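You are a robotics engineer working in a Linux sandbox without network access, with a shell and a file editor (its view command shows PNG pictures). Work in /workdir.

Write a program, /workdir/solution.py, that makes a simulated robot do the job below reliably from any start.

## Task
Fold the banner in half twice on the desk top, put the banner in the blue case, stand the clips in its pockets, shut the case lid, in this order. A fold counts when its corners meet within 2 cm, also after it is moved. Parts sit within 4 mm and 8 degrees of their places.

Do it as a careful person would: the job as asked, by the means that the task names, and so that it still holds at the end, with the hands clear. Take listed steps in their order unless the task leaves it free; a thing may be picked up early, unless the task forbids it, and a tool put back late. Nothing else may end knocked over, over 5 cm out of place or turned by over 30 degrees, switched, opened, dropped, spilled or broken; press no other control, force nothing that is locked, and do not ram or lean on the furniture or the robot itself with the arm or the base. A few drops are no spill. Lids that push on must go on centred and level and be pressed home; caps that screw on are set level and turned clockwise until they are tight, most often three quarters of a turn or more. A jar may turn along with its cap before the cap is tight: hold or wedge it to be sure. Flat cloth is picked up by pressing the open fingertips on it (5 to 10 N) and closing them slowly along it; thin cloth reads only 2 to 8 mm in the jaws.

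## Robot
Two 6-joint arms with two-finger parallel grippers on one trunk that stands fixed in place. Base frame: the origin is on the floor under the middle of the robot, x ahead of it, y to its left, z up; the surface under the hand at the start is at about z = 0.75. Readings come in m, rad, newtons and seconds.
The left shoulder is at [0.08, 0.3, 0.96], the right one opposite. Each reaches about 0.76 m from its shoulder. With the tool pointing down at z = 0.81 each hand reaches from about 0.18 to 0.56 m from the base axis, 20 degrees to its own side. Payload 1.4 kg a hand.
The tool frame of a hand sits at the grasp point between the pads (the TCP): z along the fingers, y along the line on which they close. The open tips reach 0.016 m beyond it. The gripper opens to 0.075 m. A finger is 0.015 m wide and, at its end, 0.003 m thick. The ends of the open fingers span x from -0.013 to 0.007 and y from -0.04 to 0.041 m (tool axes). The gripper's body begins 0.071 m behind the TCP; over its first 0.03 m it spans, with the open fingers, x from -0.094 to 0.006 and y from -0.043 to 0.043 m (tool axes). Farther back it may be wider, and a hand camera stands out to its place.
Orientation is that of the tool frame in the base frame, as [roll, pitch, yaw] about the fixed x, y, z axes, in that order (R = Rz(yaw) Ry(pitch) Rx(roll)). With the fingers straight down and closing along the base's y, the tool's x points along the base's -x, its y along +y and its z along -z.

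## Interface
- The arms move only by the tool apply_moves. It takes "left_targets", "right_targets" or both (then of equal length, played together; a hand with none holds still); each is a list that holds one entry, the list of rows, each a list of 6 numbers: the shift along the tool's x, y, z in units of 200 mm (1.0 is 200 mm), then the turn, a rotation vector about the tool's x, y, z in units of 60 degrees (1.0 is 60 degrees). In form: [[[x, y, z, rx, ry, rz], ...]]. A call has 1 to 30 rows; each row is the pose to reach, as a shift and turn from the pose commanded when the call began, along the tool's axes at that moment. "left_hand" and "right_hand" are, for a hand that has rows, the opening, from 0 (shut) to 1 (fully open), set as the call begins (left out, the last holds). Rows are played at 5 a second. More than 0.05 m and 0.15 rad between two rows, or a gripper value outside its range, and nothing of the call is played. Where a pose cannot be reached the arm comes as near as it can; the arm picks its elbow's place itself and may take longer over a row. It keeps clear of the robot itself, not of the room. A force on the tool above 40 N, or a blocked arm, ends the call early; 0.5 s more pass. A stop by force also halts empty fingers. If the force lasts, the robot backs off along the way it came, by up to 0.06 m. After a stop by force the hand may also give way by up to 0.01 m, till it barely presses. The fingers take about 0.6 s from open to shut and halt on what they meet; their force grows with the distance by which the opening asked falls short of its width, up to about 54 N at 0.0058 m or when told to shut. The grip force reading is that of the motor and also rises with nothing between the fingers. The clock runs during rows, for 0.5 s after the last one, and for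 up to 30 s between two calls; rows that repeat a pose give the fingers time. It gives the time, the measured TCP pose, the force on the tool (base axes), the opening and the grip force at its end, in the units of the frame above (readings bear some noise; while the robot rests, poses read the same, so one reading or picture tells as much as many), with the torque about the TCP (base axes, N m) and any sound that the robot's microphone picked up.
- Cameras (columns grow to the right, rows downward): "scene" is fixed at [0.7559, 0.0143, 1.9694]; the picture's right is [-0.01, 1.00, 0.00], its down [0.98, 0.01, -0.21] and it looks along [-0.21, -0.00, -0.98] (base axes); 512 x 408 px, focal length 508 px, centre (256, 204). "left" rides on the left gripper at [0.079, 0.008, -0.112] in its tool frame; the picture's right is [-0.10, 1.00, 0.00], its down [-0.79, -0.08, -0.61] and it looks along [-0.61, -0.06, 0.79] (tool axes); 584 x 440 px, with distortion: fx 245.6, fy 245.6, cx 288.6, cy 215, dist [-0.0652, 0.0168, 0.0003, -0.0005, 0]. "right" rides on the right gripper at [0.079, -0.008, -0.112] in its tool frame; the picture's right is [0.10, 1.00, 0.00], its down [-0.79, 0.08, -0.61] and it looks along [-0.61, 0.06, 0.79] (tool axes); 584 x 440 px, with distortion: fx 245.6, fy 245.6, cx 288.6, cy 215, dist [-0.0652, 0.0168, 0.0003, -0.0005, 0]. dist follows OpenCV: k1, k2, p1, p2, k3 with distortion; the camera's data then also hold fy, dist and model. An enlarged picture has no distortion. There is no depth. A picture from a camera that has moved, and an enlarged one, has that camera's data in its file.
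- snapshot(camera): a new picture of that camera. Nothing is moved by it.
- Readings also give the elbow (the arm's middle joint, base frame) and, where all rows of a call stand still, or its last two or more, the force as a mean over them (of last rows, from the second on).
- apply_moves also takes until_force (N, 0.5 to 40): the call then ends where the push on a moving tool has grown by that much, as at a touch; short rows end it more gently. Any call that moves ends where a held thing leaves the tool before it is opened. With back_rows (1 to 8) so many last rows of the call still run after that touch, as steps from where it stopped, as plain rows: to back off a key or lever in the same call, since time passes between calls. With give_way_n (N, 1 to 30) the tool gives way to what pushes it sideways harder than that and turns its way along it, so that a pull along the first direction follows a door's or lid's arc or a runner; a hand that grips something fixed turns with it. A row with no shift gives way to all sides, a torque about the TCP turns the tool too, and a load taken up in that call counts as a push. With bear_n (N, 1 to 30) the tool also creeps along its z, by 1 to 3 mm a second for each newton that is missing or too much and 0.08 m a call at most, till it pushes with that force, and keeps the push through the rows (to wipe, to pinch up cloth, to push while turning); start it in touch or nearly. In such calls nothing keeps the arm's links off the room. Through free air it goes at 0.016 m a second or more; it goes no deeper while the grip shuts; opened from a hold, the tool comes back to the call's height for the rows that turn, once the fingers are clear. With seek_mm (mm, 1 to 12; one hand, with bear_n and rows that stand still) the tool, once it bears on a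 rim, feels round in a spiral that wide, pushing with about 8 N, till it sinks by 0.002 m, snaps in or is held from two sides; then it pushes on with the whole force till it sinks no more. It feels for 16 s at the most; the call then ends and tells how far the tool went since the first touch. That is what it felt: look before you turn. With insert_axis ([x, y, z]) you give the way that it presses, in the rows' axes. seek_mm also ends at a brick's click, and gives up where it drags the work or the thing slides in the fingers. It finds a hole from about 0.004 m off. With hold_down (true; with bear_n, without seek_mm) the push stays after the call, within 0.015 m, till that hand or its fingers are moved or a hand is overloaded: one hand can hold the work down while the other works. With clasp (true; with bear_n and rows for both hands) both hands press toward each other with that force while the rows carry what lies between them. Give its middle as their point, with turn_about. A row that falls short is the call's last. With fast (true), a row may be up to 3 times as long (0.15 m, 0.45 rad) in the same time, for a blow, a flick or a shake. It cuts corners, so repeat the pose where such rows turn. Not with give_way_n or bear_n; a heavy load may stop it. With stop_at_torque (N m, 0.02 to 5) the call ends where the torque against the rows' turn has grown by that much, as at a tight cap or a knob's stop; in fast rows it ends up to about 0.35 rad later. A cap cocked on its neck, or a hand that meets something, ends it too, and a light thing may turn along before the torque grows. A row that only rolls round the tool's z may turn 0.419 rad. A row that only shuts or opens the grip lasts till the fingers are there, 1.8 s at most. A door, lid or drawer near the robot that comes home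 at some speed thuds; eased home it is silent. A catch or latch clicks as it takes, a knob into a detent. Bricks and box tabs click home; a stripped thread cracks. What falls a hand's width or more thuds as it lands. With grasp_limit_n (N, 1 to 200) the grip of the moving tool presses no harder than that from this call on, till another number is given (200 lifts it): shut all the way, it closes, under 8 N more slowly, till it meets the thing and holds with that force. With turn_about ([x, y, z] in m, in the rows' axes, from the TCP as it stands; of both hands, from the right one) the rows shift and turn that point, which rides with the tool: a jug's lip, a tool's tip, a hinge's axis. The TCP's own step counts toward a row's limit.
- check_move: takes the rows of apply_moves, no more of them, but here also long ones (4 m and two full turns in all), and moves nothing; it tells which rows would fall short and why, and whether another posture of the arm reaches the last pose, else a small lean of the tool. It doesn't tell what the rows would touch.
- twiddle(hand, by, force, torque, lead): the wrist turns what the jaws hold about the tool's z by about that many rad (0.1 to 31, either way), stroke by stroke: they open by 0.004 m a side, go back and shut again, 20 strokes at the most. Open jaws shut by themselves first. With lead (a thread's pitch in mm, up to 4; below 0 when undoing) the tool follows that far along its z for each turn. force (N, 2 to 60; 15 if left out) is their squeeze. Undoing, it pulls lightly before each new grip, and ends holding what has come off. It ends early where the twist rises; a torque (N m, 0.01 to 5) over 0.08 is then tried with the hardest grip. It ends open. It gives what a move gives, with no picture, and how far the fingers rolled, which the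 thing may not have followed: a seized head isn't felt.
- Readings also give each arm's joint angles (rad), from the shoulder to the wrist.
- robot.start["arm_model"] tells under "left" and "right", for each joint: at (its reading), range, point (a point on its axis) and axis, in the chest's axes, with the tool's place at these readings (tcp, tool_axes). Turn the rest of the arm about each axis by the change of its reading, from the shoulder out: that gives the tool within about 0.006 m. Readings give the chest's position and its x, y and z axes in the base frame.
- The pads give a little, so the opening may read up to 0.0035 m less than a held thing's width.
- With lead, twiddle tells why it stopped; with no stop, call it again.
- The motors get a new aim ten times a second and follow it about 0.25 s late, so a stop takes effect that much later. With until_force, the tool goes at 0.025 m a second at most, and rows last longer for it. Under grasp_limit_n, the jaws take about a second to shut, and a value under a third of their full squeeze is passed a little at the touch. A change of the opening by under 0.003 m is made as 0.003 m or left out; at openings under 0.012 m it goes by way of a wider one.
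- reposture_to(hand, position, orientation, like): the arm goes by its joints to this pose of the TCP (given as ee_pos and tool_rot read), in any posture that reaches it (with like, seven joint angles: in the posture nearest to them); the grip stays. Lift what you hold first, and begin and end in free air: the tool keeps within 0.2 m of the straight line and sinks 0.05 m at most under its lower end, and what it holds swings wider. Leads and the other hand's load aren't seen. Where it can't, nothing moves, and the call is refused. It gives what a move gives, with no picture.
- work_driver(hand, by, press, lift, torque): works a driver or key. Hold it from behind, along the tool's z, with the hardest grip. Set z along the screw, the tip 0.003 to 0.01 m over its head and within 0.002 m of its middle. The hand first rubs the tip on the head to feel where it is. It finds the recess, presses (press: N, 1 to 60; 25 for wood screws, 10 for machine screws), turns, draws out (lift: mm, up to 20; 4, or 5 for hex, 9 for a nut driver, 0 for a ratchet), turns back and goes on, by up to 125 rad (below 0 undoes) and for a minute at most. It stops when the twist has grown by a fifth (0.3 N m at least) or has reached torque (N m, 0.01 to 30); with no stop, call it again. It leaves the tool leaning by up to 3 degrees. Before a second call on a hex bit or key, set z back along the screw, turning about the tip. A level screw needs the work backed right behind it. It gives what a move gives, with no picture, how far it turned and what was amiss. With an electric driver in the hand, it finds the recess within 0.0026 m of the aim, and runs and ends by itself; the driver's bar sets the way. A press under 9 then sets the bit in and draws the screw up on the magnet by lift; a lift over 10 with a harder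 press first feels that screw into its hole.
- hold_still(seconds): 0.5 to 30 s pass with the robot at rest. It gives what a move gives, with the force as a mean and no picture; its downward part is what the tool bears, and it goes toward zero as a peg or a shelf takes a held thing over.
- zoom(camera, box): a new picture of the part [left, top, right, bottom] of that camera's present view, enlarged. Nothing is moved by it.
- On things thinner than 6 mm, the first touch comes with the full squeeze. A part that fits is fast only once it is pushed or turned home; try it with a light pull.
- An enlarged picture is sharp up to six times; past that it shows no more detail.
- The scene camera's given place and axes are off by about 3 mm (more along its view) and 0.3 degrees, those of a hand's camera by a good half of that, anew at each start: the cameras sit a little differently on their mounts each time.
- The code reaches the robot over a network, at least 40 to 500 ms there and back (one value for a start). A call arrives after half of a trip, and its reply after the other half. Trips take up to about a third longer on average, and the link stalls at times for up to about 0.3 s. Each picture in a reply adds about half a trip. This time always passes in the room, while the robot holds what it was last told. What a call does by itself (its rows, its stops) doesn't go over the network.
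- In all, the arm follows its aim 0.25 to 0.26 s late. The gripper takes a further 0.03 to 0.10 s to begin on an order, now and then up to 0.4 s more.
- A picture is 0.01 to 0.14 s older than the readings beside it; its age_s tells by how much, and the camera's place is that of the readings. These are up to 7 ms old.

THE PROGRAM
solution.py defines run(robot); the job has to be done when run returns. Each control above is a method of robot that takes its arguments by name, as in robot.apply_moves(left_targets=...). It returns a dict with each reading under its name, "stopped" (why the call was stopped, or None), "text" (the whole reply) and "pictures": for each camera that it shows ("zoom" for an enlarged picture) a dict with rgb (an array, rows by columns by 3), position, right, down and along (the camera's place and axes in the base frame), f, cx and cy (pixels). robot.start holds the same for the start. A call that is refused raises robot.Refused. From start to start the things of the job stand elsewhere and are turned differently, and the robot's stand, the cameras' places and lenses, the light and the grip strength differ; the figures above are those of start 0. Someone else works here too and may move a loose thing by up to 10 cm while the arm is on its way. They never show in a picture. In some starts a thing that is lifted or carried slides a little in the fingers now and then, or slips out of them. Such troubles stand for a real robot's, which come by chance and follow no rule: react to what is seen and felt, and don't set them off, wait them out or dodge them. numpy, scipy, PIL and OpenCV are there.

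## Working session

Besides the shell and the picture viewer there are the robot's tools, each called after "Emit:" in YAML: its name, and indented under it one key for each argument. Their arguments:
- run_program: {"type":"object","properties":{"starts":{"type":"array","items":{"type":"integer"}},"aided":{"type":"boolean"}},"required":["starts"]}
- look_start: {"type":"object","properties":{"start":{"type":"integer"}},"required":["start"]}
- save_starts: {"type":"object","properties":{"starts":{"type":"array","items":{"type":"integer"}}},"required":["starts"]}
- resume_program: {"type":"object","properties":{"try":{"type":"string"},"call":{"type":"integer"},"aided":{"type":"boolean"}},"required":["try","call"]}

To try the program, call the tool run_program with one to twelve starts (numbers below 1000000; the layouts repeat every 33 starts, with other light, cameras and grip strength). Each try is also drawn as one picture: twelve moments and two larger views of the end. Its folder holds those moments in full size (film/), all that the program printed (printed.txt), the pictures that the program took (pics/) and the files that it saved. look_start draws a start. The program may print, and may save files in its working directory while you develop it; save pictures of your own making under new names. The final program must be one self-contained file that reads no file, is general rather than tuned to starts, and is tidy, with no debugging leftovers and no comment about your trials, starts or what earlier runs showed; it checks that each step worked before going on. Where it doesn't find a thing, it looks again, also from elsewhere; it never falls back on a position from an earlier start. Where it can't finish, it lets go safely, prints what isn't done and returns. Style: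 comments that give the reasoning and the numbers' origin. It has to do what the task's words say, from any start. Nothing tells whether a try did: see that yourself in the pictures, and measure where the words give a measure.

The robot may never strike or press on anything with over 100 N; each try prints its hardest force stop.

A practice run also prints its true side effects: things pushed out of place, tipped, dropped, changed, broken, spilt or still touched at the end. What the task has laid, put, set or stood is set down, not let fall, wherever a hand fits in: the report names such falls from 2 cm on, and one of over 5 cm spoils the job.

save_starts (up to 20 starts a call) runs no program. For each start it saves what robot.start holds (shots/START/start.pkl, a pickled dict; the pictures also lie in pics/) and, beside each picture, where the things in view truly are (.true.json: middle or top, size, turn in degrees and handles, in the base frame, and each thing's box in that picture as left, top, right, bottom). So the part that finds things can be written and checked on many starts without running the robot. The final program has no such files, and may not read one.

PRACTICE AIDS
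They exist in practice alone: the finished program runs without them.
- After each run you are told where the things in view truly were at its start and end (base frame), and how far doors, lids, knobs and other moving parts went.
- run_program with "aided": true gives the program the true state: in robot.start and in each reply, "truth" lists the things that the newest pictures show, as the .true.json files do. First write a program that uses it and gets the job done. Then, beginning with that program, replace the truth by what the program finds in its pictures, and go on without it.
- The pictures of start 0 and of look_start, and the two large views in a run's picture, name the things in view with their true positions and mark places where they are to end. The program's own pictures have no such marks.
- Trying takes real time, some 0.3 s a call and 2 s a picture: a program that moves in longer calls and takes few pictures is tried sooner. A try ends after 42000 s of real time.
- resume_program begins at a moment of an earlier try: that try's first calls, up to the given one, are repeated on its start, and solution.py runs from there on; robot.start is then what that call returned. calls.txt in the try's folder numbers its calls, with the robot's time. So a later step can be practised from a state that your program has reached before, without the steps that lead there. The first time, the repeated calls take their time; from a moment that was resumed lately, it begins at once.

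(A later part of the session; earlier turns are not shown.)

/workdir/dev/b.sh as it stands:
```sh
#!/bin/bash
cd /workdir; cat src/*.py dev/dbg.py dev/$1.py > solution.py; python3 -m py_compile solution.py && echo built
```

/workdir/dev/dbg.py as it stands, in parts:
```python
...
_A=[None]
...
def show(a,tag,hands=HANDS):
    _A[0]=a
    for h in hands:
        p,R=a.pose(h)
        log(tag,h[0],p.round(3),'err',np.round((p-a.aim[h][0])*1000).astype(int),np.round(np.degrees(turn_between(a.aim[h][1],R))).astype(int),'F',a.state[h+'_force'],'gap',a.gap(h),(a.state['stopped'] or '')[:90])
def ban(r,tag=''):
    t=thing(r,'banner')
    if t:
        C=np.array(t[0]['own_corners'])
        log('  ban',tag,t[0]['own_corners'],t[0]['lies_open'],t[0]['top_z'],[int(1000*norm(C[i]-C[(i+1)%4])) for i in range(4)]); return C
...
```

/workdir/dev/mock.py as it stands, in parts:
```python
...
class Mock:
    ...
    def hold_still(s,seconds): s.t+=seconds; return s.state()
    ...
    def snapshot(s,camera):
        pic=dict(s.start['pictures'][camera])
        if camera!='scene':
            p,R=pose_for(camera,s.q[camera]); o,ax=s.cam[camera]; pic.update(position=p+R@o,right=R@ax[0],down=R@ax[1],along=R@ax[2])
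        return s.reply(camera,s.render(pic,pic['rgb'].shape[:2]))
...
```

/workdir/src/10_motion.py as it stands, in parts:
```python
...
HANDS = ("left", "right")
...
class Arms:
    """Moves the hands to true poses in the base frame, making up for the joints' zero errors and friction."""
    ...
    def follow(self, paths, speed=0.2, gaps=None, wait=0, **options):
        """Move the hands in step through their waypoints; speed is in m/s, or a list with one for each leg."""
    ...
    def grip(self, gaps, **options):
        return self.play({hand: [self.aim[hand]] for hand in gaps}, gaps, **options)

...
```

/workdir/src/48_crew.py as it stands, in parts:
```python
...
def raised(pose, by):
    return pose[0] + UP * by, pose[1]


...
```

View /workdir/v/a.png

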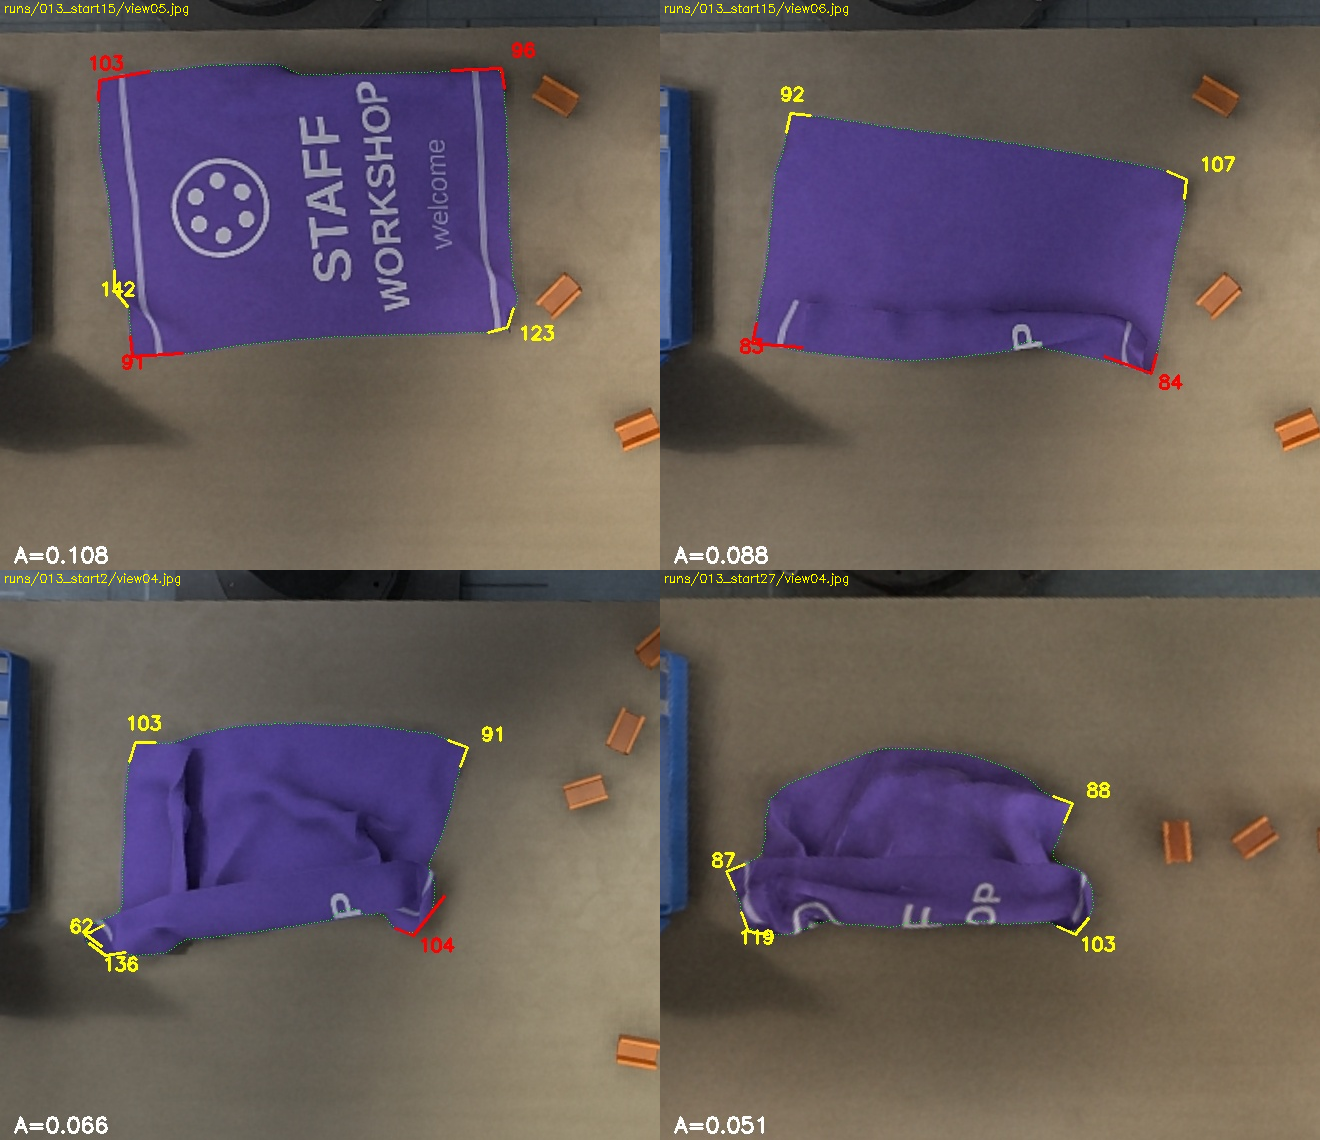

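View /workdir/runs/013_start15/film.png

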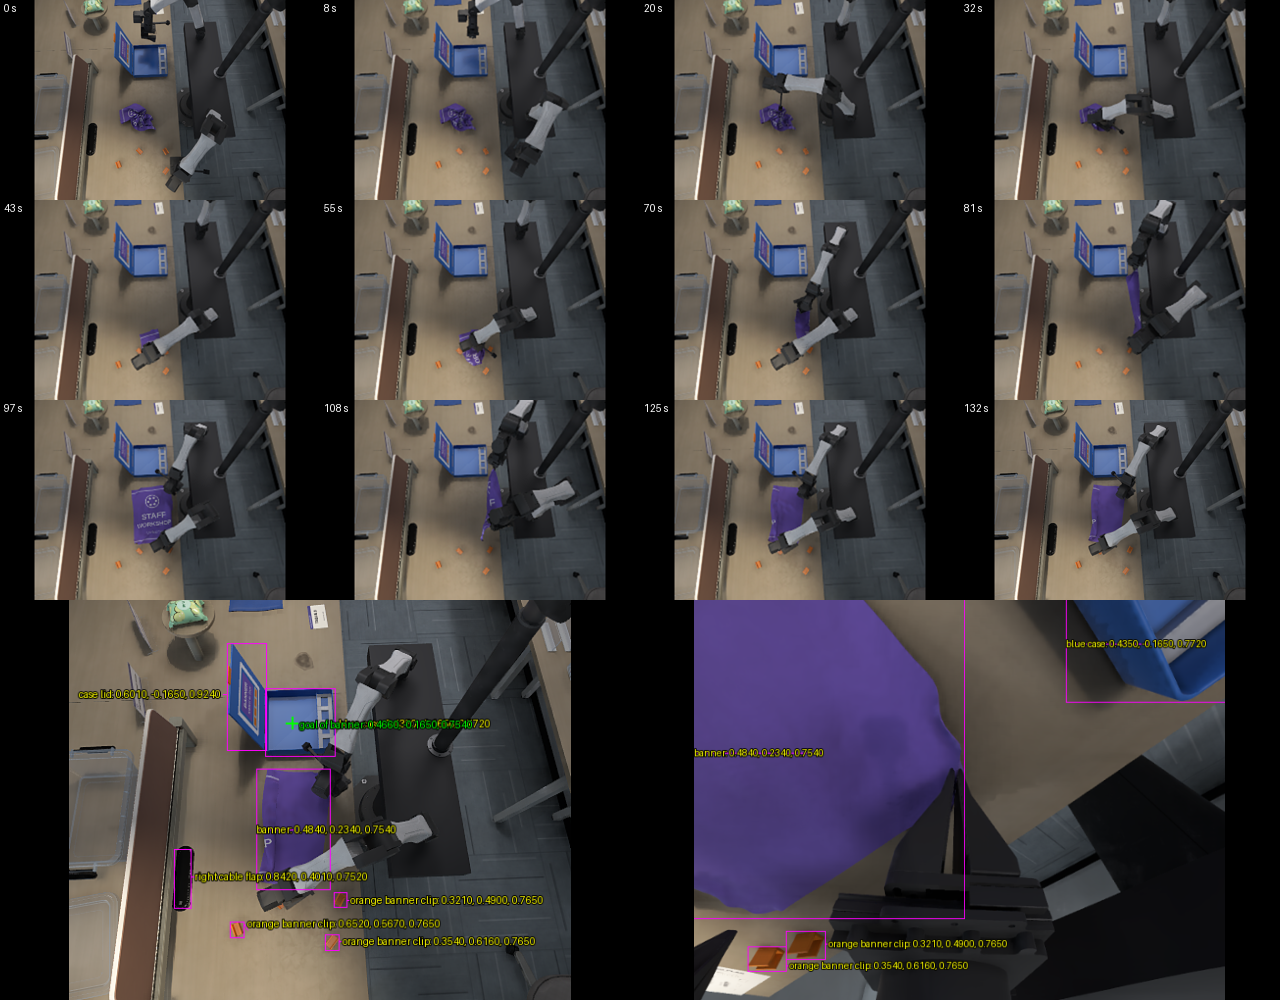

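```bash
cd /workdir && for s in 2 27 17; do echo == $s; cut -c1-170 runs/013_start$s/log.txt | grep -vE "cal |stretch| up |view|case" | sed -E 's/\|[0-9]+\]/]/; s/ \[-?[0-9.]+, -?[0-9.]+, -?[0-9.]+\]( [0-9.]+)?$/\1/' ; done
```

```text
== 2
[0] /workdir/runs/013_start2 2
[28.5]   ban  [[0.264, 0.204, 0.766], [0.35, 0.17, 0.751], [0.477, 0.211, 0.751], [0.357, 0.166, 0.805]] 0.22 0.83 [93, 133, 139, 107]
[34.9] press l [0.298 0.189] yaw -15 cost 0.0 off [-3.  0.  1.]
[40.6] shut l off [-0.  3.  1.] [ 1.  1. -0.] 0.0019
[47.4]   ban  [[0.312, 0.395, 0.932], [0.298, 0.292, 0.751], [0.398, 0.06, 0.751], [0.334, 0.262, 0.751]] 0.32 0.968 [208, 252, 211, 225]
[47.4] tail [0.404 0.058] 0.395
[55.4] press r [0.406 0.083] yaw -14 cost 0.6 off [5. 6. 3.]
[60.5] shut r off [ 9. 16.  3.] [ 3. -2.  0.] 0.0016
[79.9]   ban  [[0.504, 0.369, 0.785], [0.296, 0.251, 0.751], [0.469, -0.04, 0.78], [0.323, 0.124, 0.751]] 0.54 0.785 [241, 339, 221, 306]
[79.9] apex [0.293 0.236] 0.21 0.05 False True 0.15
[79.9] apex [0.316 0.134] 0.18 -0.05 False True 0.23
[79.9] apex [0.298 0.265] 0.21 0.08 True True 1.28
[87.4] press l [0.319 0.253] yaw 59 cost 0.2 off [-3. -2.  1.]
[87.4] press r [ 0.463 -0.044] yaw 44 cost 0.0 off [-0.  0.  1.]
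[92.1] shut l off [ 7. -9.  1.] [-5. -1. -0.] 0.0022
[92.1] shut r off [-4.  8.  1.] [1. 0. 0.] 0.0022
[109.0]   ban  [[0.346, 0.302, 0.751], [0.487, 0.265, 0.759], [0.54, -0.076, 0.771], [0.342, -0.032, 0.751]] 0.55 0.784 [145, 345, 203, 334]
[116.5] press l [ 0.545 -0.06 ] yaw -16 cost 1.5 off [13. -6.  6.]
[121.5] shut l off [26. -9. 11.] [-2. -4. -0.] 0.0016
[128.3]   ban  [[0.335, 0.027, 0.754], [0.274, 0.234, 0.761], [0.344, 0.421, 0.92], [0.34, 0.236, 0.754]] 0.31 0.942 [215, 255, 248, 209]
[128.3] tail [0.343 0.026] 0.416
[135.9] press r [0.344 0.051] yaw -2 cost 0.2 off [-1.  1.  2.]
[140.9] shut r off [ 1. 15.  2.] [ 4. -0.  0.] 0.0016
[159.9]   ban  [[0.493, -0.062, 0.761], [0.291, 0.113, 0.772], [0.447, 0.411, 0.752], [0.25, 0.205, 0.761]] 0.6 0.775 [267, 336, 285, 361]
[159.9] apex [0.255 0.201] 0.22 0.05 True False 0.99
[167.5] press l [0.28  0.204] yaw -81 cost 0.2 off [1. 4. 2.]
[167.5] press r [ 0.486 -0.055] yaw 14 cost 0.3 off [-0.  3.  1.]
[172.4] shut l off [17.  6.  2.] [ 3. -3. -0.] 0.0019
[172.4] shut r off [ 0. 12.  1.] [ 2. -1. -0.] 0.0019
[190.9]   ban  [[0.511, -0.069, 0.751], [0.457, 0.17, 0.764], [0.258, 0.198, 0.751], [0.515, 0.295, 0.761]] 0.44 0.781 [245, 201, 274, 364]
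== 27
[0] /workdir/runs/013_start27 27
[23.4]   ban  [[0.438, 0.376, 0.759], [0.487, 0.284, 0.751], [0.655, 0.285, 0.751], [0.553, 0.265, 0.789]] 0.27 0.832 [104, 168, 110, 162]
[28.6] press l [0.466 0.359] yaw 60 cost 0.2 off [ 0.  1. -1.]
[32.1] shut l off [-2.  3. -2.] [-1. -0. -1.] 0.0022
[38.9]   ban  [[0.372, 0.46, 0.929], [0.362, 0.448, 0.779], [0.409, 0.15, 0.751], [0.465, 0.217, 0.774]] 0.37 0.951 [150, 302, 90, 302]
[38.9] tail [0.327 0.129] 0.378
[43.1] STOP apply_moves stopped in row 3 (right hand): the force on the tool passed its limit at 40 N (the readings are from after the stop); the commanded pose is no
[45.6] press r [0.34 0.15] yaw -40 cost 0.5 off [7. 7. 5.]
[48.8] shut r off [16. 16.  6.] [ 4. -1.  0.] 0.0022
[66.2]   ban  [[0.531, 0.415, 0.758], [0.284, 0.293, 0.751], [0.471, 0.028, 0.751], [0.475, 0.089, 0.751]] 0.59 0.786 [275, 324, 61, 330]
[66.2] apex [0.289 0.291] 0.24 0.08 True True 2.08
[72.3] press l [0.313 0.285] yaw 76 cost 0.3 off [-2. -3. -2.]
[72.3] press r [0.507 0.012] yaw 16 cost 0.8 off [8. 1. 4.]
[77.0] shut l off [10. -6. -2.] [-4. -2. -1.] 0.0019
[77.0] shut r off [15.  9.  5.] [ 3. -2.  1.] 0.0032
[91.1]   ban  [[0.477, 0.283, 0.751], [0.55, 0.318, 0.758], [0.527, -0.05, 0.751], [0.489, 0.024, 0.751]] 0.44 0.788 [81, 368, 83, 259]
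[96.3] press l [0.471 0.274] yaw 24 cost 0.1 off [ 1.  1. -0.]
[101.2] shut l off [5. 3. 0.] [-1. -1. -1.] 0.0022
[107.6]   ban  [[0.361, 0.442, 0.899], [0.401, 0.504, 0.807], [0.412, 0.161, 0.751], [0.319, 0.202, 0.793]] 0.38 0.962 [117, 347, 109, 265]
[107.6] tail [0.418 0.161] 0.348
[114.4] press r [0.407 0.184] yaw 26 cost 1.3 off [8. 9. 8.]
[118.8] shut r off [13. 15.  9.] [ 4. -2.  0.] 0.0016
[135.6]   ban  [[0.495, 0.385, 0.751], [0.442, 0.326, 0.751], [0.544, -0.009, 0.766], [0.336, 0.133, 0.751]] 0.6 0.794 [79, 350, 252, 297]
[135.6] apex [0.311 0.147] 0.22 -0.03 False False 1.44
[141.9] press l [0.516 0.394] yaw 26 cost 0.0 off [0. 2. 0.]
[141.9] press r [0.336 0.147] yaw 90 cost 0.6 off [7. 8. 6.]
[146.6] shut l off [ 0.  6. -0.] [-0. -1. -1.] 0.0022
[146.6] shut r off [17. 12.  7.] [ 2. -2.  0.] 0.0022
[160.8]   ban  [[0.543, 0.286, 0.785], [0.472, 0.324, 0.751], [0.309, 0.001, 0.751], [0.534, 0.002, 0.751]] 0.64 0.793 [87, 361, 225, 286]
== 17
[0] /workdir/runs/013_start17 17
[24.9]   ban  [[0.359, 0.042, 0.765], [0.396, -0.042, 0.752], [0.55, -0.094, 0.751], [0.605, 0.002, 0.751]] 0.32 0.807 [92, 162, 110, 249]
[31.2] press l [0.394 0.026] yaw -22 cost 0.1 off [ 2.  2. -3.]
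[35.9] shut l off [ 3. -2. -4.] [-2.  0. -0.] 0.0028
[42.3]   ban  [[0.36, 0.285, 0.956], [0.396, 0.284, 0.864], [0.367, 0.048, 0.754], [0.462, 0.168, 0.751]] 0.19 0.983 [98, 261, 153, 257]
[42.3] tail [0.404 0.046] 0.316
[48.8] press r [0.393 0.068] yaw 26 cost 0.3 off [2. 0. 2.]
[52.2] shut r off [ 4. -1.  1.] [ 0. -0.  0.] 0.0022
[75.4]   ban  [[0.541, 0.132, 0.751], [0.445, 0.049, 0.751], [0.493, -0.302, 0.756], [0.437, -0.139, 0.751]] 0.43 0.803 [126, 354, 172, 290]
[75.4] apex [ 0.409 -0.105] 0.11 -0.03 False False 0.88
[82.5] press l [0.548 0.103] yaw 14 cost 0.6 off [ 6.  3. -4.]
[82.5] press r [ 0.433 -0.112] yaw 73 cost 0.2 off [ 1. -1. -0.]
[86.6] shut l off [ 8. -0. -5.] [-1. -2. -1.] 0.0016
[86.6] shut r off [13. -3. -0.] [-1. -3.  0.] 0.002
[104.8]   ban  [[0.527, 0.02, 0.756], [0.433, -0.018, 0.751], [0.313, -0.334, 0.756], [0.524, -0.278, 0.751]] 0.67 0.792 [101, 338, 218, 298]
[111.2] press l [ 0.418 -0.006] yaw 39 cost 0.3 off [ 1.  2. -4.]
[115.6] shut l off [ 2.  2. -4.] [-1.  0. -0.] 0.002
[122.9]   ban  [[0.446, 0.281, 0.751], [0.417, 0.282, 0.934], [0.329, 0.084, 0.76], [0.312, 0.004, 0.781]] 0.34 0.957 [185, 277, 84, 309]
[122.9] tail [ 0.356 -0.016] 0.366
[129.2] press r [0.358 0.009] yaw -6 cost 0.2 off [1. 0. 1.]
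[132.6] shut r off [4. 9. 1.] [4. 1. 0.] 0.0024
[148.6]   ban  [[0.377, -0.057, 0.751], [0.543, 0.023, 0.771], [0.293, -0.18, 0.76], [0.502, -0.344, 0.756]] 0.54 0.784 [185, 322, 265, 313]
[148.6] apex [ 0.387 -0.055] 0.14 0.08 False True 0.25
[148.6] apex [ 0.302 -0.181] 0.22 -0.05 True True 2.01
[155.7] press l [0.533 0.036] yaw 0 cost 0.9 off [ 3.  2. -3.]
[155.7] press r [ 0.327 -0.182] yaw 87 cost 0.2 off [ 0. -1. -1.]
[160.2] shut l off [ 7.  4. -3.] [-1. -1. -0.] 0.0018
[160.2] shut r off [15. -2. -1.] [-1. -3.  1.] 0.0016
[175.2]   ban  [[0.397, -0.096, 0.751], [0.594, -0.031, 0.751], [0.602, -0.316, 0.761], [0.361, -0.256, 0.752]] 0.59 0.789 [207, 285, 248, 164]
```

```bash
cd /workdir && grep -h STOP runs/*/log.txt | cut -c1-260 | sed -E 's/^\[[^]]*\]//' | sed -E 's/[0-9]+/N/g' | sort | uniq -c; sed -n 40,52p runs/013_start15/calls.txt | cut -c1-200; tail -3 runs/013_start7/calls.txt | cut -c1-200; grep -n "stopped" runs/013_start27/calls.txt | cut -c1-600; cat dev/r.sh; cat src/70_clips.py src/80_lid.py
```

```text
      6  STOP apply_moves stopped in row N (right hand): the force on the tool passed its limit at N N (the readings are from after the stop); the commanded pose is now the measured one
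      4  STOP apply_moves stopped in row N (right hand): the held thing left the tool; the commanded pose is now the measured one
40 69.6 s apply_moves
41 71.0 s apply_moves
42 73.5 s apply_moves
43 74.5 s apply_moves
44 75.6 s apply_moves
45 78.3 s apply_moves
46 79.4 s apply_moves
47 80.4 s apply_moves
48 81.3 s apply_moves
49 82.2 s apply_moves
50 86.2 s apply_moves
51 88.3 s apply_moves
52 92.3 s apply_moves
95 175.8 s apply_moves
96 179.5 s apply_moves
97 179.8 s zoom
#!/bin/bash
# r.sh eN ckfile... : build with embedded checkpoints
cd /workdir; E=$1; shift; cat src/*.py dev/dbg.py dev/$E.py > solution.py
python3 - "$@" <<'P'
import sys,base64,pickle
with open('solution.py','a') as f:
    for p in sys.argv[1:]:
        b=open(p,'rb').read(); c=pickle.loads(b); print(p,'call',c['n'],'t',c['t'])
        f.write(f"CK[{p!r}]={base64.b64encode(b)!r}\n")
P
python3 -m py_compile solution.py && echo built
# ---------------------------------------------------------------------------------------------
# The clips
# ---------------------------------------------------------------------------------------------

CLIP_GRIP_HEIGHT = 0.016  # of the fingertips over the clip's foot: they stay above the pockets' frame
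CLIP_HOVER = 0.045  # from here the hand camera sees all of the clip past the fingers


class Hold:
    """A way for a hand to hold a clip, and its cost: infinite where it cannot be done."""

    def __init__(self, hand, clip, room, exact=False):
        """room tells how free a pose is. An exact hold is upright and across the clip, as the pockets need it."""
        self.hand, self.clip, self.cost = hand, clip, np.inf
        out = outward(hand, clip.place)
        quarters, offs, tilts = ((0, 2), [0], [0]) if exact else (range(4), (0, -0.25, 0.25, -0.5, 0.5), np.arange(0, 0.91, 0.1))
        for quarter, off, tilt in product(quarters, offs, tilts):
            yaw = out + wrap(clip.yaw + quarter * np.pi / 2 + off - out)
            cost = 1.2 * (quarter % 2) + 4 * abs(off) + 2 * tilt + 0.3 * abs(yaw - out)
            if cost < self.cost and abs(yaw - out) < 1.85:
                width = 2 * (CLIP_HALF[0] * abs(np.sin(yaw - clip.yaw)) + CLIP_HALF[1] * abs(np.cos(yaw - clip.yaw)))
                trial = copy(self)
                trial.yaw, trial.tilt, trial.opening, trial.twist = yaw, tilt, width + 0.018, quarter * np.pi / 2
                pose = trial.pose(clip.place, yaw)
                if joint_room(hand, *pose) > 0.05:
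                    trial.cost = cost + 200 * max(0.0, 0.008 - room(pose, trial.opening))
                    if trial.cost < self.cost:
                        vars(self).update(vars(trial))

    def pose(self, place, yaw, rise=0.0):
        """The hand's pose when the held clip stands at a place. Tilted fingers reach a little past its middle."""
        axes = tool(yaw, self.tilt)
        height = CLIP_GRIP_HEIGHT - 0.004 * (self.tilt > 0)
        tips = at(place + (0.003 * (self.tilt == 0) * -1 + 0.006 * self.tilt) * heading(yaw), height + rise)
        return tips - TIP * axes[:, 2], axes


class ClipHands(Crew):
    """Picks clips up, moves them about the desk and stands them in the pockets."""

    def __init__(self, arms, eyes):
        super().__init__(arms, eyes)
        self.obstacles = np.zeros((0, 2))  # outline points of what else lies on the desk

    def room(self, hand):
        def measure(pose, opening):
            point, axes = pose
            fingers = np.array([point + axes @ [x, side * (opening / 2 + 0.006), 0] for side in (-1, 1) for x in (-0.008, 0.003)])
            gaps = np.linalg.norm(fingers[:, None, :2] - self.obstacles, axis=-1) - 0.007
            return min(gaps.min(initial=1), self.case.clearance(hand, pose))
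        return measure

    def sight(self, hand, place):
        """The clip nearest to a place as the hand's camera shows it, or None."""
        camera = self.eyes.from_hand(hand)
        patches = [patch for patch in orange_patches(camera) if norm(patch[0] - place) < 0.15]
        if not patches:
            return None
        clip, found = fit_clip(camera, *min(patches, key=lambda patch: norm(patch[0] - place)), foot_doubt=0.005)
        log('sight', hand[0], ((clip.place - place) * 1000).round(), round(np.degrees(clip.yaw)), 'foot', round(clip.foot * 1000, 1), round(found, 2))
        return clip if found > 0.6 else None

    def pick(self, hand, clip, exact=False):
        """Returns the hold, or None if the clip wasn't got."""
        arms = self.arms
        for _ in range(3):
            hold = Hold(hand, clip, self.room(hand), exact)
            if hold.cost == np.inf:
                return None
            hover = hold.pose(clip.place, hold.yaw, CLIP_HOVER)
            self.travel({hand: within_reach(hand, hover)}, hold.opening, wait=1)
            seen = self.sight(hand, clip.place)
            if seen is None:
                return None
            turned, moved, clip = wrap(seen.yaw - clip.yaw, np.pi), norm(seen.place - clip.place), seen
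            if moved < 0.02 and abs(turned) < 0.25:
                break
        else:
            return None
        hold.yaw += turned
        hold.clip = clip
        arms.go(hand, hold.pose(clip.place, hold.yaw, clip.foot + 0.025), speed=0.1, wait=1)
        shift = (arms.aim[hand][0] - arms.pose(hand)[0])[:2]
        arms.go(hand, hold.pose(clip.place + shift, hold.yaw, clip.foot), speed=0.06)
        log('pick', hand[0], clip.place.round(3), 'yaw', round(np.degrees(hold.yaw)), 'tilt', round(hold.tilt, 1), 'twist', round(hold.twist, 1), 'off', ((arms.pose(hand)[0] - hold.pose(clip.place, hold.yaw, clip.foot)[0]) * 1000).round(1))
        arms.grip({hand: 0.0}, grasp_limit_n=30)
        hold.high = arms.pose(hand)[0][2] - hold.pose(clip.place, hold.yaw, clip.foot)[0][2]
        log('gap', arms.gap(hand))
        if 0.019 < arms.gap(hand) < 0.05:
            return hold
        arms.grip({hand: hold.opening})
        return None

    def put(self, hold, place, yaw):
        """Stand the held clip on the desk, with the hand at the given yaw. Returns whether it came along."""
        arms, hand = self.arms, hold.hand
        self.travel({hand: within_reach(hand, hold.pose(place, yaw, 0.02))}, height=0.09)
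        if arms.gap(hand) < 0.015:
            return False
        arms.go(hand, hold.pose(place, yaw, hold.high - 0.003), speed=0.05)
        log('put', hand[0], place.round(3), 'off', ((arms.pose(hand)[0] - hold.pose(place, yaw, hold.high)[0]) * 1000).round(1), arms.state[hand + '_force'])
        arms.grip({hand: hold.opening})
        arms.go(hand, within_reach(hand, hold.pose(place, yaw, 0.04)), speed=0.12)
        return True

    def hand_over(self, hold):
        """Stand the clip that the left hand holds where the right can take it upright."""
        best, least = None, np.inf
        spots = product(np.arange(0.05, 0.3, 0.02), np.arange(0.21, 0.6, 0.02))
        for place in (np.array([self.edge + x, self.case.place[1] + y]) for x, y in spots):
            cost = max(norm(place - ARM_ROOT["right"]) - 0.42, 0) * 20 + norm(place - ARM_ROOT["left"])
            if cost < least and np.linalg.norm(self.obstacles - place, axis=1).min(initial=1) > 0.07:
                # Its length is to point toward the right arm, as far as the left hand's yaw allows.
                out = outward("left", place)
                yaw = out + np.clip(wrap(outward("right", place) + hold.twist - out, np.pi), -1.3 + hold.tilt, 1.3 - hold.tilt)
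                if joint_room("left", *hold.pose(place, yaw)) > 0.12:
                    best, least = (place, yaw), cost
        return Clip(*best[0], best[1] - hold.twist) if self.put(hold, *best) else None

    def aim_at_pocket(self, pocket, yaw, seat):
        """Look with the right hand. Returns the clip's seat in it and the pose that stands the clip in the pocket.

        The seat is the shift of the clip's foot from the TCP and its turn, in the tool's axes. Case and clip are
        measured in the same picture, so the errors of arm and camera drop out.
        """
        arms, eyes = self.arms, self.eyes
        camera, (point, axes) = eyes.from_hand("right"), arms.pose("right")
        colour, gripper = orangeness(camera.rgb), camera.hidden
        camera.hidden = gripper | (cv2.dilate((colour > 0.5).astype(np.uint8), disc(4)) > 0)
        change, _, found = eyes.register(camera, point, [0.006] * 3 + [0.02] * 3, (14, 8, 4, 3))
        # The hand truly is elsewhere by that change, so to the hand the case seems off the other way.
        back = turn(-change[3:])
        shift = point - back @ (point + change[:3])
        screen = self.case.solid().placed(shift, back).as_screen()
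        seat, _, held = fit_edges(lambda v: (CLIP.placed(point + axes @ v[:3], axes @ turn(v[3:]) @ POINTING_DOWN) + screen, camera),
                                  seat, [0.003, 0.001, 0.003, 0.01, 0.03, 0.01], colour, (10, 5, 3), gripper)
        foot = shift + back @ self.case.point([POCKET_X, pocket, CASE_FLOOR])
        goal = back @ tool(yaw) @ turn(-seat[3:])
        log('aim seat', (seat[:3] * 1000).round(1), np.degrees(seat[3:]).round(1), round(held, 2), 'case', (change[:3] * 1000).round(1), np.degrees(change[3:]).round(1), round(found, 2),
            'off', ((point + axes @ seat[:3] - foot) * 1000).round(1), np.degrees(turn_between(goal, axes)).round(1))
        return seat, (foot - goal @ seat[:3], goal)

    def insert(self, pocket):
        arms = self.arms
        place = self.case.point([POCKET_X, pocket, 0])
        out = outward("right", place)
        yaw = out + wrap(self.case.yaw + np.pi / 2 - out, np.pi)
        seat = np.array([-0.003, 0, TIP + CLIP_GRIP_HEIGHT, 0, 0, 0])
        self.travel({"right": (at(place, seat[2] + 0.055), tool(yaw))}, height=0.11, wait=1)
        for rise in (0.025, 0.014):
            seat, goal = self.aim_at_pocket(pocket, yaw, seat)
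            arms.go("right", raised(goal, rise), speed=0.06, wait=1)
            arms.settle(["right"])
        seat, goal = self.aim_at_pocket(pocket, yaw, seat)
        arms.go("right", raised(goal, 0.011), speed=0.03)
        arms.settle(["right"])
        arms.go("right", raised(goal, -0.005), speed=0.03, wait=1)
        seat, goal = self.aim_at_pocket(pocket, yaw, seat)
        high = arms.pose("right")[0][2] - goal[0][2]
        log('high', round(high * 1000, 1), arms.state['right_force'])
        if high > 0.004:
            stopped = arms.play({"right": [arms.aim["right"]] * 3}, bear_n=8, seek_mm=5)
            log('seek', arms.state['text'][-400:].replace('\n', ' '))
            arms.take_reading_as_aim("right")
            seat, goal = self.aim_at_pocket(pocket, yaw, seat)
        arms.grip({"right": 0.031})
        arms.go("right", raised(arms.aim["right"], 0.06), speed=0.1)
# ---------------------------------------------------------------------------------------------
# The lid
# ---------------------------------------------------------------------------------------------

TAB_GRIP = 0.27  # from the hinge to the middle of the tab


class LidHand(Crew):
    """Takes the tab by its sides, so that it can pivot between the pads, and eases the lid down."""

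    def on_tab(self, angle, back=0.0):
        """The right hand's pose with the ends of its pads on the tab, drawn back along the fingers by so much."""
        tab = Case(*self.case.place, self.case.yaw, angle).on_lid(TAB_GRIP)
        for tilt in np.arange(0.7 * min(angle, 1.0), 1.5, 0.02):
            axes = tool(self.case.yaw, tilt)
            pose = tab - (0.007 + back) * axes[:, 2], axes
            if joint_room("right", tab - 0.007 * axes[:, 2], axes) > 0.12:
                break
        return pose

    def lower(self):
        arms = self.arms
        self.travel({"right": self.on_tab(self.case.lid, 0.07)}, FULL_GAP, wait=1)
        self.eyes.from_hand("right")
        arms.go("right", self.on_tab(self.case.lid), speed=0.08, wait=1)
        arms.settle(["right"], 0.002, 2)
        self.eyes.from_hand("right")
        arms.grip({"right": 0.0}, grasp_limit_n=12)
        show(arms, 'tab', ['right'])
        for part in np.array_split(np.linspace(self.case.lid, 0.06, 19)[1:], 3):
            arms.go("right", *[self.on_tab(angle) for angle in part], speed=0.13)
            show(arms, 'arc', ['right'])
            self.eyes.from_hand("right"); log([(t['name'], t.get('now'), t.get('centre')) for t in self.eyes.robot.last.get('truth', []) if 'case' in t['name']])
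        arms.grip({"right": FULL_GAP})
        arms.go("right", raised(arms.aim["right"], 0.05), speed=0.12)

    def press(self):
        arms = self.arms
        spot, axes = self.case.point([-CASE_HALF + 0.015, 0, HINGE[2] + 0.002 + TIP]), tool(self.case.yaw)
        arms.go("right", (spot + UP * 0.035, axes), gap=0.0, speed=0.1, wait=2, grasp_limit_n=200)
        for depth in np.arange(-0.01, 0.08, 0.01):
            stopped = arms.go("right", (spot - UP * depth, axes), speed=0.03)
            log('lid press', round(depth, 3), ((arms.pose("right")[0] - spot) * 1000).round(1), arms.state['right_force'], arms.state['text'][-150:].replace('\n', ' ') if 'ound' in arms.state['text'] else '', [k for k in arms.state if 'sound' in k])
            if stopped or 'click' in arms.state['text']:
                break
        arms.go("right", (spot + UP * 0.05, axes), speed=0.1)
```

```bash
cd /workdir && sed -n 53,70p runs/013_start15/calls.txt | tr '\n' ';'; echo; grep -n "" runs/013_start2/calls.txt | sed -n 50,64p | cut -d: -f2 | tr '\n' ';'; head -3 runs/013_start2/calls.txt; cat dev/mock.py | head -100
```

```text
53 92.5 s zoom;54 96.6 s apply_moves;55 98.0 s apply_moves;56 99.3 s apply_moves;57 102.0 s apply_moves;58 102.9 s apply_moves;59 104.1 s apply_moves;60 107.8 s apply_moves;61 108.8 s apply_moves;62 109.7 s apply_moves;63 110.6 s apply_moves;64 114.5 s apply_moves;65 115.6 s apply_moves;66 120.0 s apply_moves;67 120.3 s zoom;68 124.7 s apply_moves;69 126.0 s apply_moves;70 127.3 s apply_moves;
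50 98.5 s apply_moves;51 99.8 s apply_moves;52 103.9 s apply_moves;53 105.2 s apply_moves;54 109.0 s apply_moves;55 109.3 s zoom;56 113.5 s apply_moves;57 115.0 s apply_moves;58 116.5 s apply_moves;59 119.8 s apply_moves;60 121.5 s apply_moves;61 122.7 s apply_moves;62 128.3 s apply_moves;63 128.7 s zoom;64 132.9 s apply_moves;1 2.1 s apply_moves
2 2.5 s snapshot
3 3.5 s zoom
"""kinematic mock: python3 dev/mock.py START  (runs solution.py)"""
import sys,os,pickle,json,time
os.makedirs('/tmp/mock',exist_ok=True)
exec(open('/workdir/solution.py').read())
np.set_printoptions(precision=3,suppress=True,linewidth=200)
class Mock:
    class Refused(Exception): pass
    def __init__(s,n,clipsonly=False):
        s.start=pickle.load(open(f'/workdir/shots/{n}/start.pkl','rb'))
        T=json.load(open(f'/workdir/shots/{n}/pics/000_scene.true.json'))['things']; s.start['truth']=T
        l=[x for x in T if x['name']=='case lid'][0]; s.case=Case(l['pivot'][0]-.131,l['pivot'][1],0)
        s.clips=[[np.array([*x['centre'][:2],.75]),yawed(np.radians(x['yaw']))] for x in T if 'clip' in x['name']]
        s.cmd={h:(np.array(s.start[h+'_ee_pos']),Rotation.from_euler('xyz',s.start[h+'_tool_rot']).as_matrix()) for h in HANDS}
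        s.q={h:joints_for(h,*s.cmd[h])[0] for h in HANDS}; s.gap={h:.075 for h in HANDS}; s.held={}; s.t=0
        s.cam={}
        for h in HANDS:
            p=s.start['pictures'][h]; o,R=s.cmd[h]; s.cam[h]=(R.T@(np.array(p['position'])-o),[R.T@np.array(p[k]) for k in('right','down','along')])
        s.o=s.case.place+[-.175,0]; s.stage=0; s.minclear=1
        s.polys=[[(.12,.47),(.18,.48),(.25,.53),(.33,.5),(.33,.38),(.2,.4),(.17,.45)],[(.12,.24),(.17,.3),(.15,.5),(.07,.5),(.06,.32)],
                 [(.26,.2),(.26,.68),(.03,.53),(.08,.44),(.03,.36)],[(.04,.19),(.3,.22),(.3,.56),(.04,.59)],[(.04,.19),(.34,.19),(.34,.59),(.04,.59)],[(.04,.19),(.19,.19),(.19,.59),(.04,.59)],[(.04,.19),(.19,.19),(.19,.39),(.04,.39)],[(.13,-.1),(.28,-.1),(.28,.1),(.13,.1)]]
    def poly(s): return np.array(s.polys[min(s.stage,len(s.polys)-1)])+s.o
    def state(s):
        r=dict(time=round(s.t,1),stopped=None,text='',pictures={})
        for h in HANDS:
            p,R=pose_for(h,s.q[h]); r.update({h+'_ee_pos':p.tolist(),h+'_tool_rot':Rotation.from_matrix(R).as_euler('xyz').tolist(),h+'_finger_gap':s.gap[h],h+'_force':[0,0,0],h+'_elbow':arm_spheres(h,(p,R))[0][0].tolist()})
        return r
    def hold_still(s,seconds): s.t+=seconds; return s.state()
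    def apply_moves(s,**k):
        n=0
        for h in HANDS:
            p,R=pose_for(h,s.q[h])
            if h+'_hand' in k:
                assert h+'_targets' in k
                g=k[h+'_hand']*.075
                if g==0 and s.gap[h]>0.001 and h not in s.held:
                    near=[c for c in s.clips if norm(c[0]+[0,0,.025]-p)<.03]
                    if near: c=near[0]; s.held[h]=(c,R.T@(c[0]-p),R.T@c[1]); s.gap[h]=.024
                    elif p[2]<.79: s.held[h]='cloth'; s.gap[h]=.002; s.stage+= s.stage==0
                    elif norm(p-s.case.on_lid(.27))<.02: s.held[h]='lid'; s.gap[h]=.048
                    else: s.gap[h]=0
                elif g>0:
                    if s.held.pop(h,None)=='cloth' and 'cloth' not in s.held.values(): s.stage+=1+(s.stage==3)
                    s.gap[h]=g
            if h+'_targets' in k:
                rows=np.array(k[h+'_targets'][0]); assert 1<=len(rows)<=30 and n in(0,len(rows)); n=len(rows); o,A=s.cmd[h]; last=(o,A)
                for r in rows:
                    pose=(o+A@r[:3]*.2,A@turn(r[3:]*np.pi/3))
                    if stride(last,pose)>(.15 if k.get('fast') else .05): raise s.Refused('row too long')
                    last=pose; q=joints_for(h,*pose)[0]; s.q[h]=np.clip(s.q[h],q-JOINT_DRAG/.8,q+JOINT_DRAG/.8); now=pose_for(h,s.q[h])
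                    if s.held.get(h)=='lid': v=s.case.local(now[0])-HINGE; s.case.lid=np.arctan2(v[2],-v[0])
                    c=s.case.clearance(h,now,False)
                    if c<0.01 and s.held.get(h)!='lid' and s.case.lid>1: log('MOCK near lid',h,round(c,3),now[0].round(3))
                    low=arm_spheres(h,now); z=(low[0][:,2]-low[1])[[5,6,7,8,9,14,15]].min()
                    if z<.757: log('MOCK low',h,round(z,3))
                s.cmd[h]=last
                if isinstance(s.held.get(h),tuple): c,dp,dR=s.held[h]; p,R=pose_for(h,s.q[h]); c[0],c[1]=p+R@dp,R@dR
        a,b=(arm_spheres(h,pose_for(h,s.q[h])) for h in HANDS); d=(np.linalg.norm(a[0][:,None]-b[0],axis=-1)-a[1][:,None]-b[1]).min()
        if d<0.01: log('MOCK arms near',round(d,3))
        s.t+=.2*n+.7; return s.state()
    def render(s,pic,shape):
        pic=dict(pic,rgb=np.zeros(shape+(3,),np.uint8)); c=Camera(pic)
        px=np.stack(np.meshgrid(np.arange(shape[1]),np.arange(shape[0])),-1).reshape(-1,2); rays=c.rays(px)
        rgb=np.tile([150.,135,110],(len(px),1)); depth=np.full(len(px),np.inf)
        parts=[(s.case.solid(),[(150,150,160),(50,95,190)])]+[(CLIP.placed(*k),[0,(210,110,45)]) for k in s.clips]
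        parts.append((Solid.of([([-.28,-.025,-.002],[-.258,.025,.002],1)],.01).placed(s.case.point(HINGE),turn([0,s.case.lid,0])),[0,(210,110,45)]))
        for so,col in parts:
            P=c.pixels(so.edges()[0]); m=((px>P.min(0)-9)&(px<P.max(0)+9)).all(1); i=np.flatnonzero(m)
            if len(i)==0: continue
            pa,d=so.trace(c.position,rays[i]); hit=d<depth[i]
            for v in (0,1): rgb[i[hit&(pa==v)]]=col[v]
            depth[i[hit]]=d[hit]
        m=np.zeros(shape,np.uint8); P=s.poly(); P=np.vstack([np.linspace(a,b,9) for a,b in zip(P,np.roll(P,-1,0))]); cv2.fillPoly(m,[(c.pixels([at(p,.003) for p in P])*8).round().astype(np.int32)],1,shift=3)
        rgb[(m.ravel()>0)&((depth==np.inf)|(s.stage>=7))]=(85,50,140)
        pic['rgb']=cv2.GaussianBlur(rgb.reshape(shape+(3,)),(0,0),.7).astype(np.uint8); return pic
    def reply(s,k,pic):
        s.t+=.2; P=s.poly()
        return dict(time=round(s.t,1),pictures={k:pic},stopped=None,text='',truth=[dict(name='banner',own_corners=[at(p,0).round(3).tolist() for p in P[:4]],lies_open=0,top_z=0)]+[dict(name='clip',centre=c[0].round(4).tolist(),yaw=round(np.degrees(bearing(c[1][:,0]))),tilt=0) for c in s.clips])
    def snapshot(s,camera):
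        pic=dict(s.start['pictures'][camera])
        if camera!='scene':
            p,R=pose_for(camera,s.q[camera]); o,ax=s.cam[camera]; pic.update(position=p+R@o,right=R@ax[0],down=R@ax[1],along=R@ax[2])
        return s.reply(camera,s.render(pic,pic['rgb'].shape[:2]))
    def zoom(s,camera,box):
        p=dict(s.start['pictures']['scene']); k=min(512/(box[2]-box[0]),408/(box[3]-box[1]))
        p['f']*=k; p['cx']=(p['cx']-box[0])*k; p['cy']=(p['cy']-box[1])*k
        if 'fy' in p: p['fy']*=k
        return s.reply('zoom',s.render(p,(int(k*(box[3]-box[1])),int(k*(box[2]-box[0])))))
n=int(sys.argv[1]); os.makedirs(f'/tmp/mock/{n}',exist_ok=True); os.chdir(f'/tmp/mock/{n}'); os.system('rm -f log.txt view*')
run(Mock(n)); print(open('log.txt').read() if os.path.exists('log.txt') else '')
```

```bash
cd /workdir
cat > dev/e10.py <<'E'
def main(robot):
    a=Arms(robot); _A[0]=a
    def snap(tag):
        for h in HANDS: robot.snapshot(camera=h)
        show(a,tag); ban(robot.last)
    snap('held')
    a.grip(dict.fromkeys(HANDS,0.035)); snap('open35')
    a.follow({h:[raised(a.aim[h],0.04)] for h in HANDS},0.2); snap('up4')
    a.follow({h:[raised(a.aim[h],0.07)] for h in HANDS},0.2); snap('up11')
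    a.grip(dict.fromkeys(HANDS,0.075)); snap('open75')
    robot.hold_still(seconds=2); snap('wait')
E
dev/b.sh e10
```

```text
built
```

Emit:
resume_program:
  try: "013_start15"
  call: 64
  aided: true

```text
start 15: the program ran to its end; ended at 126 s after 17 calls; force stops 0; side effects: none; picture: runs/014_start15/film.png
truly, at the start (base frame, m): banner middle [0.528, 0.272, 0.769], its own corners [[0.409, 0.361, 0.765], [0.458, 0.282, 0.752], [0.611, 0.252, 0.751], [0.631, 0.302, 0.751]], 26% lying open; desk top top [0.535, 0.16, 0.75], turned -90.0 degrees; banner case top [0.466, -0.165, 0.754], turned -90.0 degrees; orange banner clip middle [0.519, 0.491, 0.765], turned -46.0 degrees; orange banner clip middle [0.35, 0.499, 0.765], turned 120.0 degrees; orange banner clip middle [0.652, 0.567, 0.765], turned -68.0 degrees; orange banner clip middle [0.354, 0.616, 0.765], turned 48.0 degrees; case lid middle [0.601, -0.165, 0.924], turned to 105.0 degrees (shut 0.0, open 105.0); blue case middle [0.435, -0.165, 0.772], turned -90.0 degrees; place card middle [0.35, -0.69, 0.751], turned -85.0 degrees; sheet of paper middle [0.42, 0.972, 0.75], its own corners [[0.533, 1.115, 0.75], [0.323, 1.126, 0.75], [0.307, 0.829, 0.75], [0.517, 0.818, 0.75]], 100% lying open
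truly, at the end (base frame, m): banner middle [0.487, 0.24, 0.754], its own corners [[0.401, 0.462, 0.765], [0.577, 0.408, 0.751], [0.527, 0.059, 0.751], [0.333, 0.062, 0.751]], 73% lying open; desk top top [0.535, 0.16, 0.75], turned -90.0 degrees; orange banner clip middle [0.519, 0.491, 0.765], turned -46.0 degrees; orange banner clip middle [0.321, 0.49, 0.765], turned 59.0 degrees; orange banner clip middle [0.652, 0.567, 0.765], turned -68.0 degrees; orange banner clip middle [0.354, 0.616, 0.765], turned 48.0 degrees; case lid middle [0.601, -0.165, 0.924], turned to 105.0 degrees (shut 0.0, open 105.0); blue case middle [0.435, -0.165, 0.772], turned -90.0 degrees; right cable flap middle [0.842, 0.401, 0.752], turned to -0.0 degrees (shut 0.0, open 100.0)
truly, parts that move: case lid turns from 0 (shut) to 105 (open) degrees: 105 at the start, 105 to 105 on the way, 105 at the end; right cable flap turns from 0 (shut) to 100 (open) degrees: -0 at the start, -0 to -0 on the way, -0 at the end
```

Emit:
resume_program:
  try: "013_start2"
  call: 52
  aided: true

```text
start 2: the program ran to its end; ended at 120 s after 17 calls; force stops 0; side effects: none; picture: runs/015_start2/film.png
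truly, at the start (base frame, m): banner middle [0.403, 0.177, 0.772], its own corners [[0.264, 0.204, 0.766], [0.35, 0.17, 0.751], [0.477, 0.211, 0.751], [0.357, 0.166, 0.805]], 22% lying open; desk top top [0.485, 0.06, 0.75], turned -90.0 degrees; banner case top [0.416, -0.265, 0.754], turned -90.0 degrees; orange banner clip middle [0.333, 0.458, 0.765], turned 155.0 degrees; orange banner clip middle [0.248, 0.49, 0.765], turned 132.0 degrees; orange banner clip middle [0.393, 0.419, 0.765], turned -73.0 degrees; orange banner clip middle [0.65, 0.471, 0.765], turned 80.0 degrees; case lid middle [0.551, -0.265, 0.924], turned to 105.0 degrees (shut 0.0, open 105.0); blue case middle [0.385, -0.265, 0.772], turned -90.0 degrees; sheet of paper middle [0.37, 0.872, 0.75], its own corners [[0.483, 1.015, 0.75], [0.273, 1.026, 0.75], [0.257, 0.729, 0.75], [0.467, 0.718, 0.75]], 100% lying open; sheet of paper middle [0.455, 0.903, 0.751], its own corners [[0.61, 0.809, 0.75], [0.596, 1.018, 0.75], [0.3, 0.997, 0.751], [0.314, 0.788, 0.751]], 100% lying open
truly, at the end (base frame, m): banner middle [0.45, 0.108, 0.759], its own corners [[0.346, 0.302, 0.751], [0.487, 0.265, 0.759], [0.54, -0.076, 0.771], [0.342, -0.032, 0.751]], 55% lying open; desk top top [0.485, 0.06, 0.75], turned -90.0 degrees; banner case top [0.416, -0.265, 0.754], turned -90.0 degrees; orange banner clip middle [0.333, 0.458, 0.765], turned 155.0 degrees; orange banner clip middle [0.248, 0.49, 0.765], turned 132.0 degrees; orange banner clip middle [0.393, 0.419, 0.765], turned -73.0 degrees; orange banner clip middle [0.65, 0.471, 0.765], turned 80.0 degrees; case lid middle [0.551, -0.265, 0.924], turned to 105.0 degrees (shut 0.0, open 105.0); blue case middle [0.385, -0.265, 0.772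], turned -90.0 degrees; right cable flap middle [0.792, 0.301, 0.752], turned to -0.0 degrees (shut 0.0, open 100.0)
truly, parts that move: case lid turns from 0 (shut) to 105 (open) degrees: 105 at the start, 105 to 105 on the way, 105 at the end; right cable flap turns from 0 (shut) to 100 (open) degrees: -0 at the start, -0 to -0 on the way, -0 at the end
```

```bash
cd /workdir; ls runs | tail -3
```

```text
013_start7
014_start15
015_start2
```

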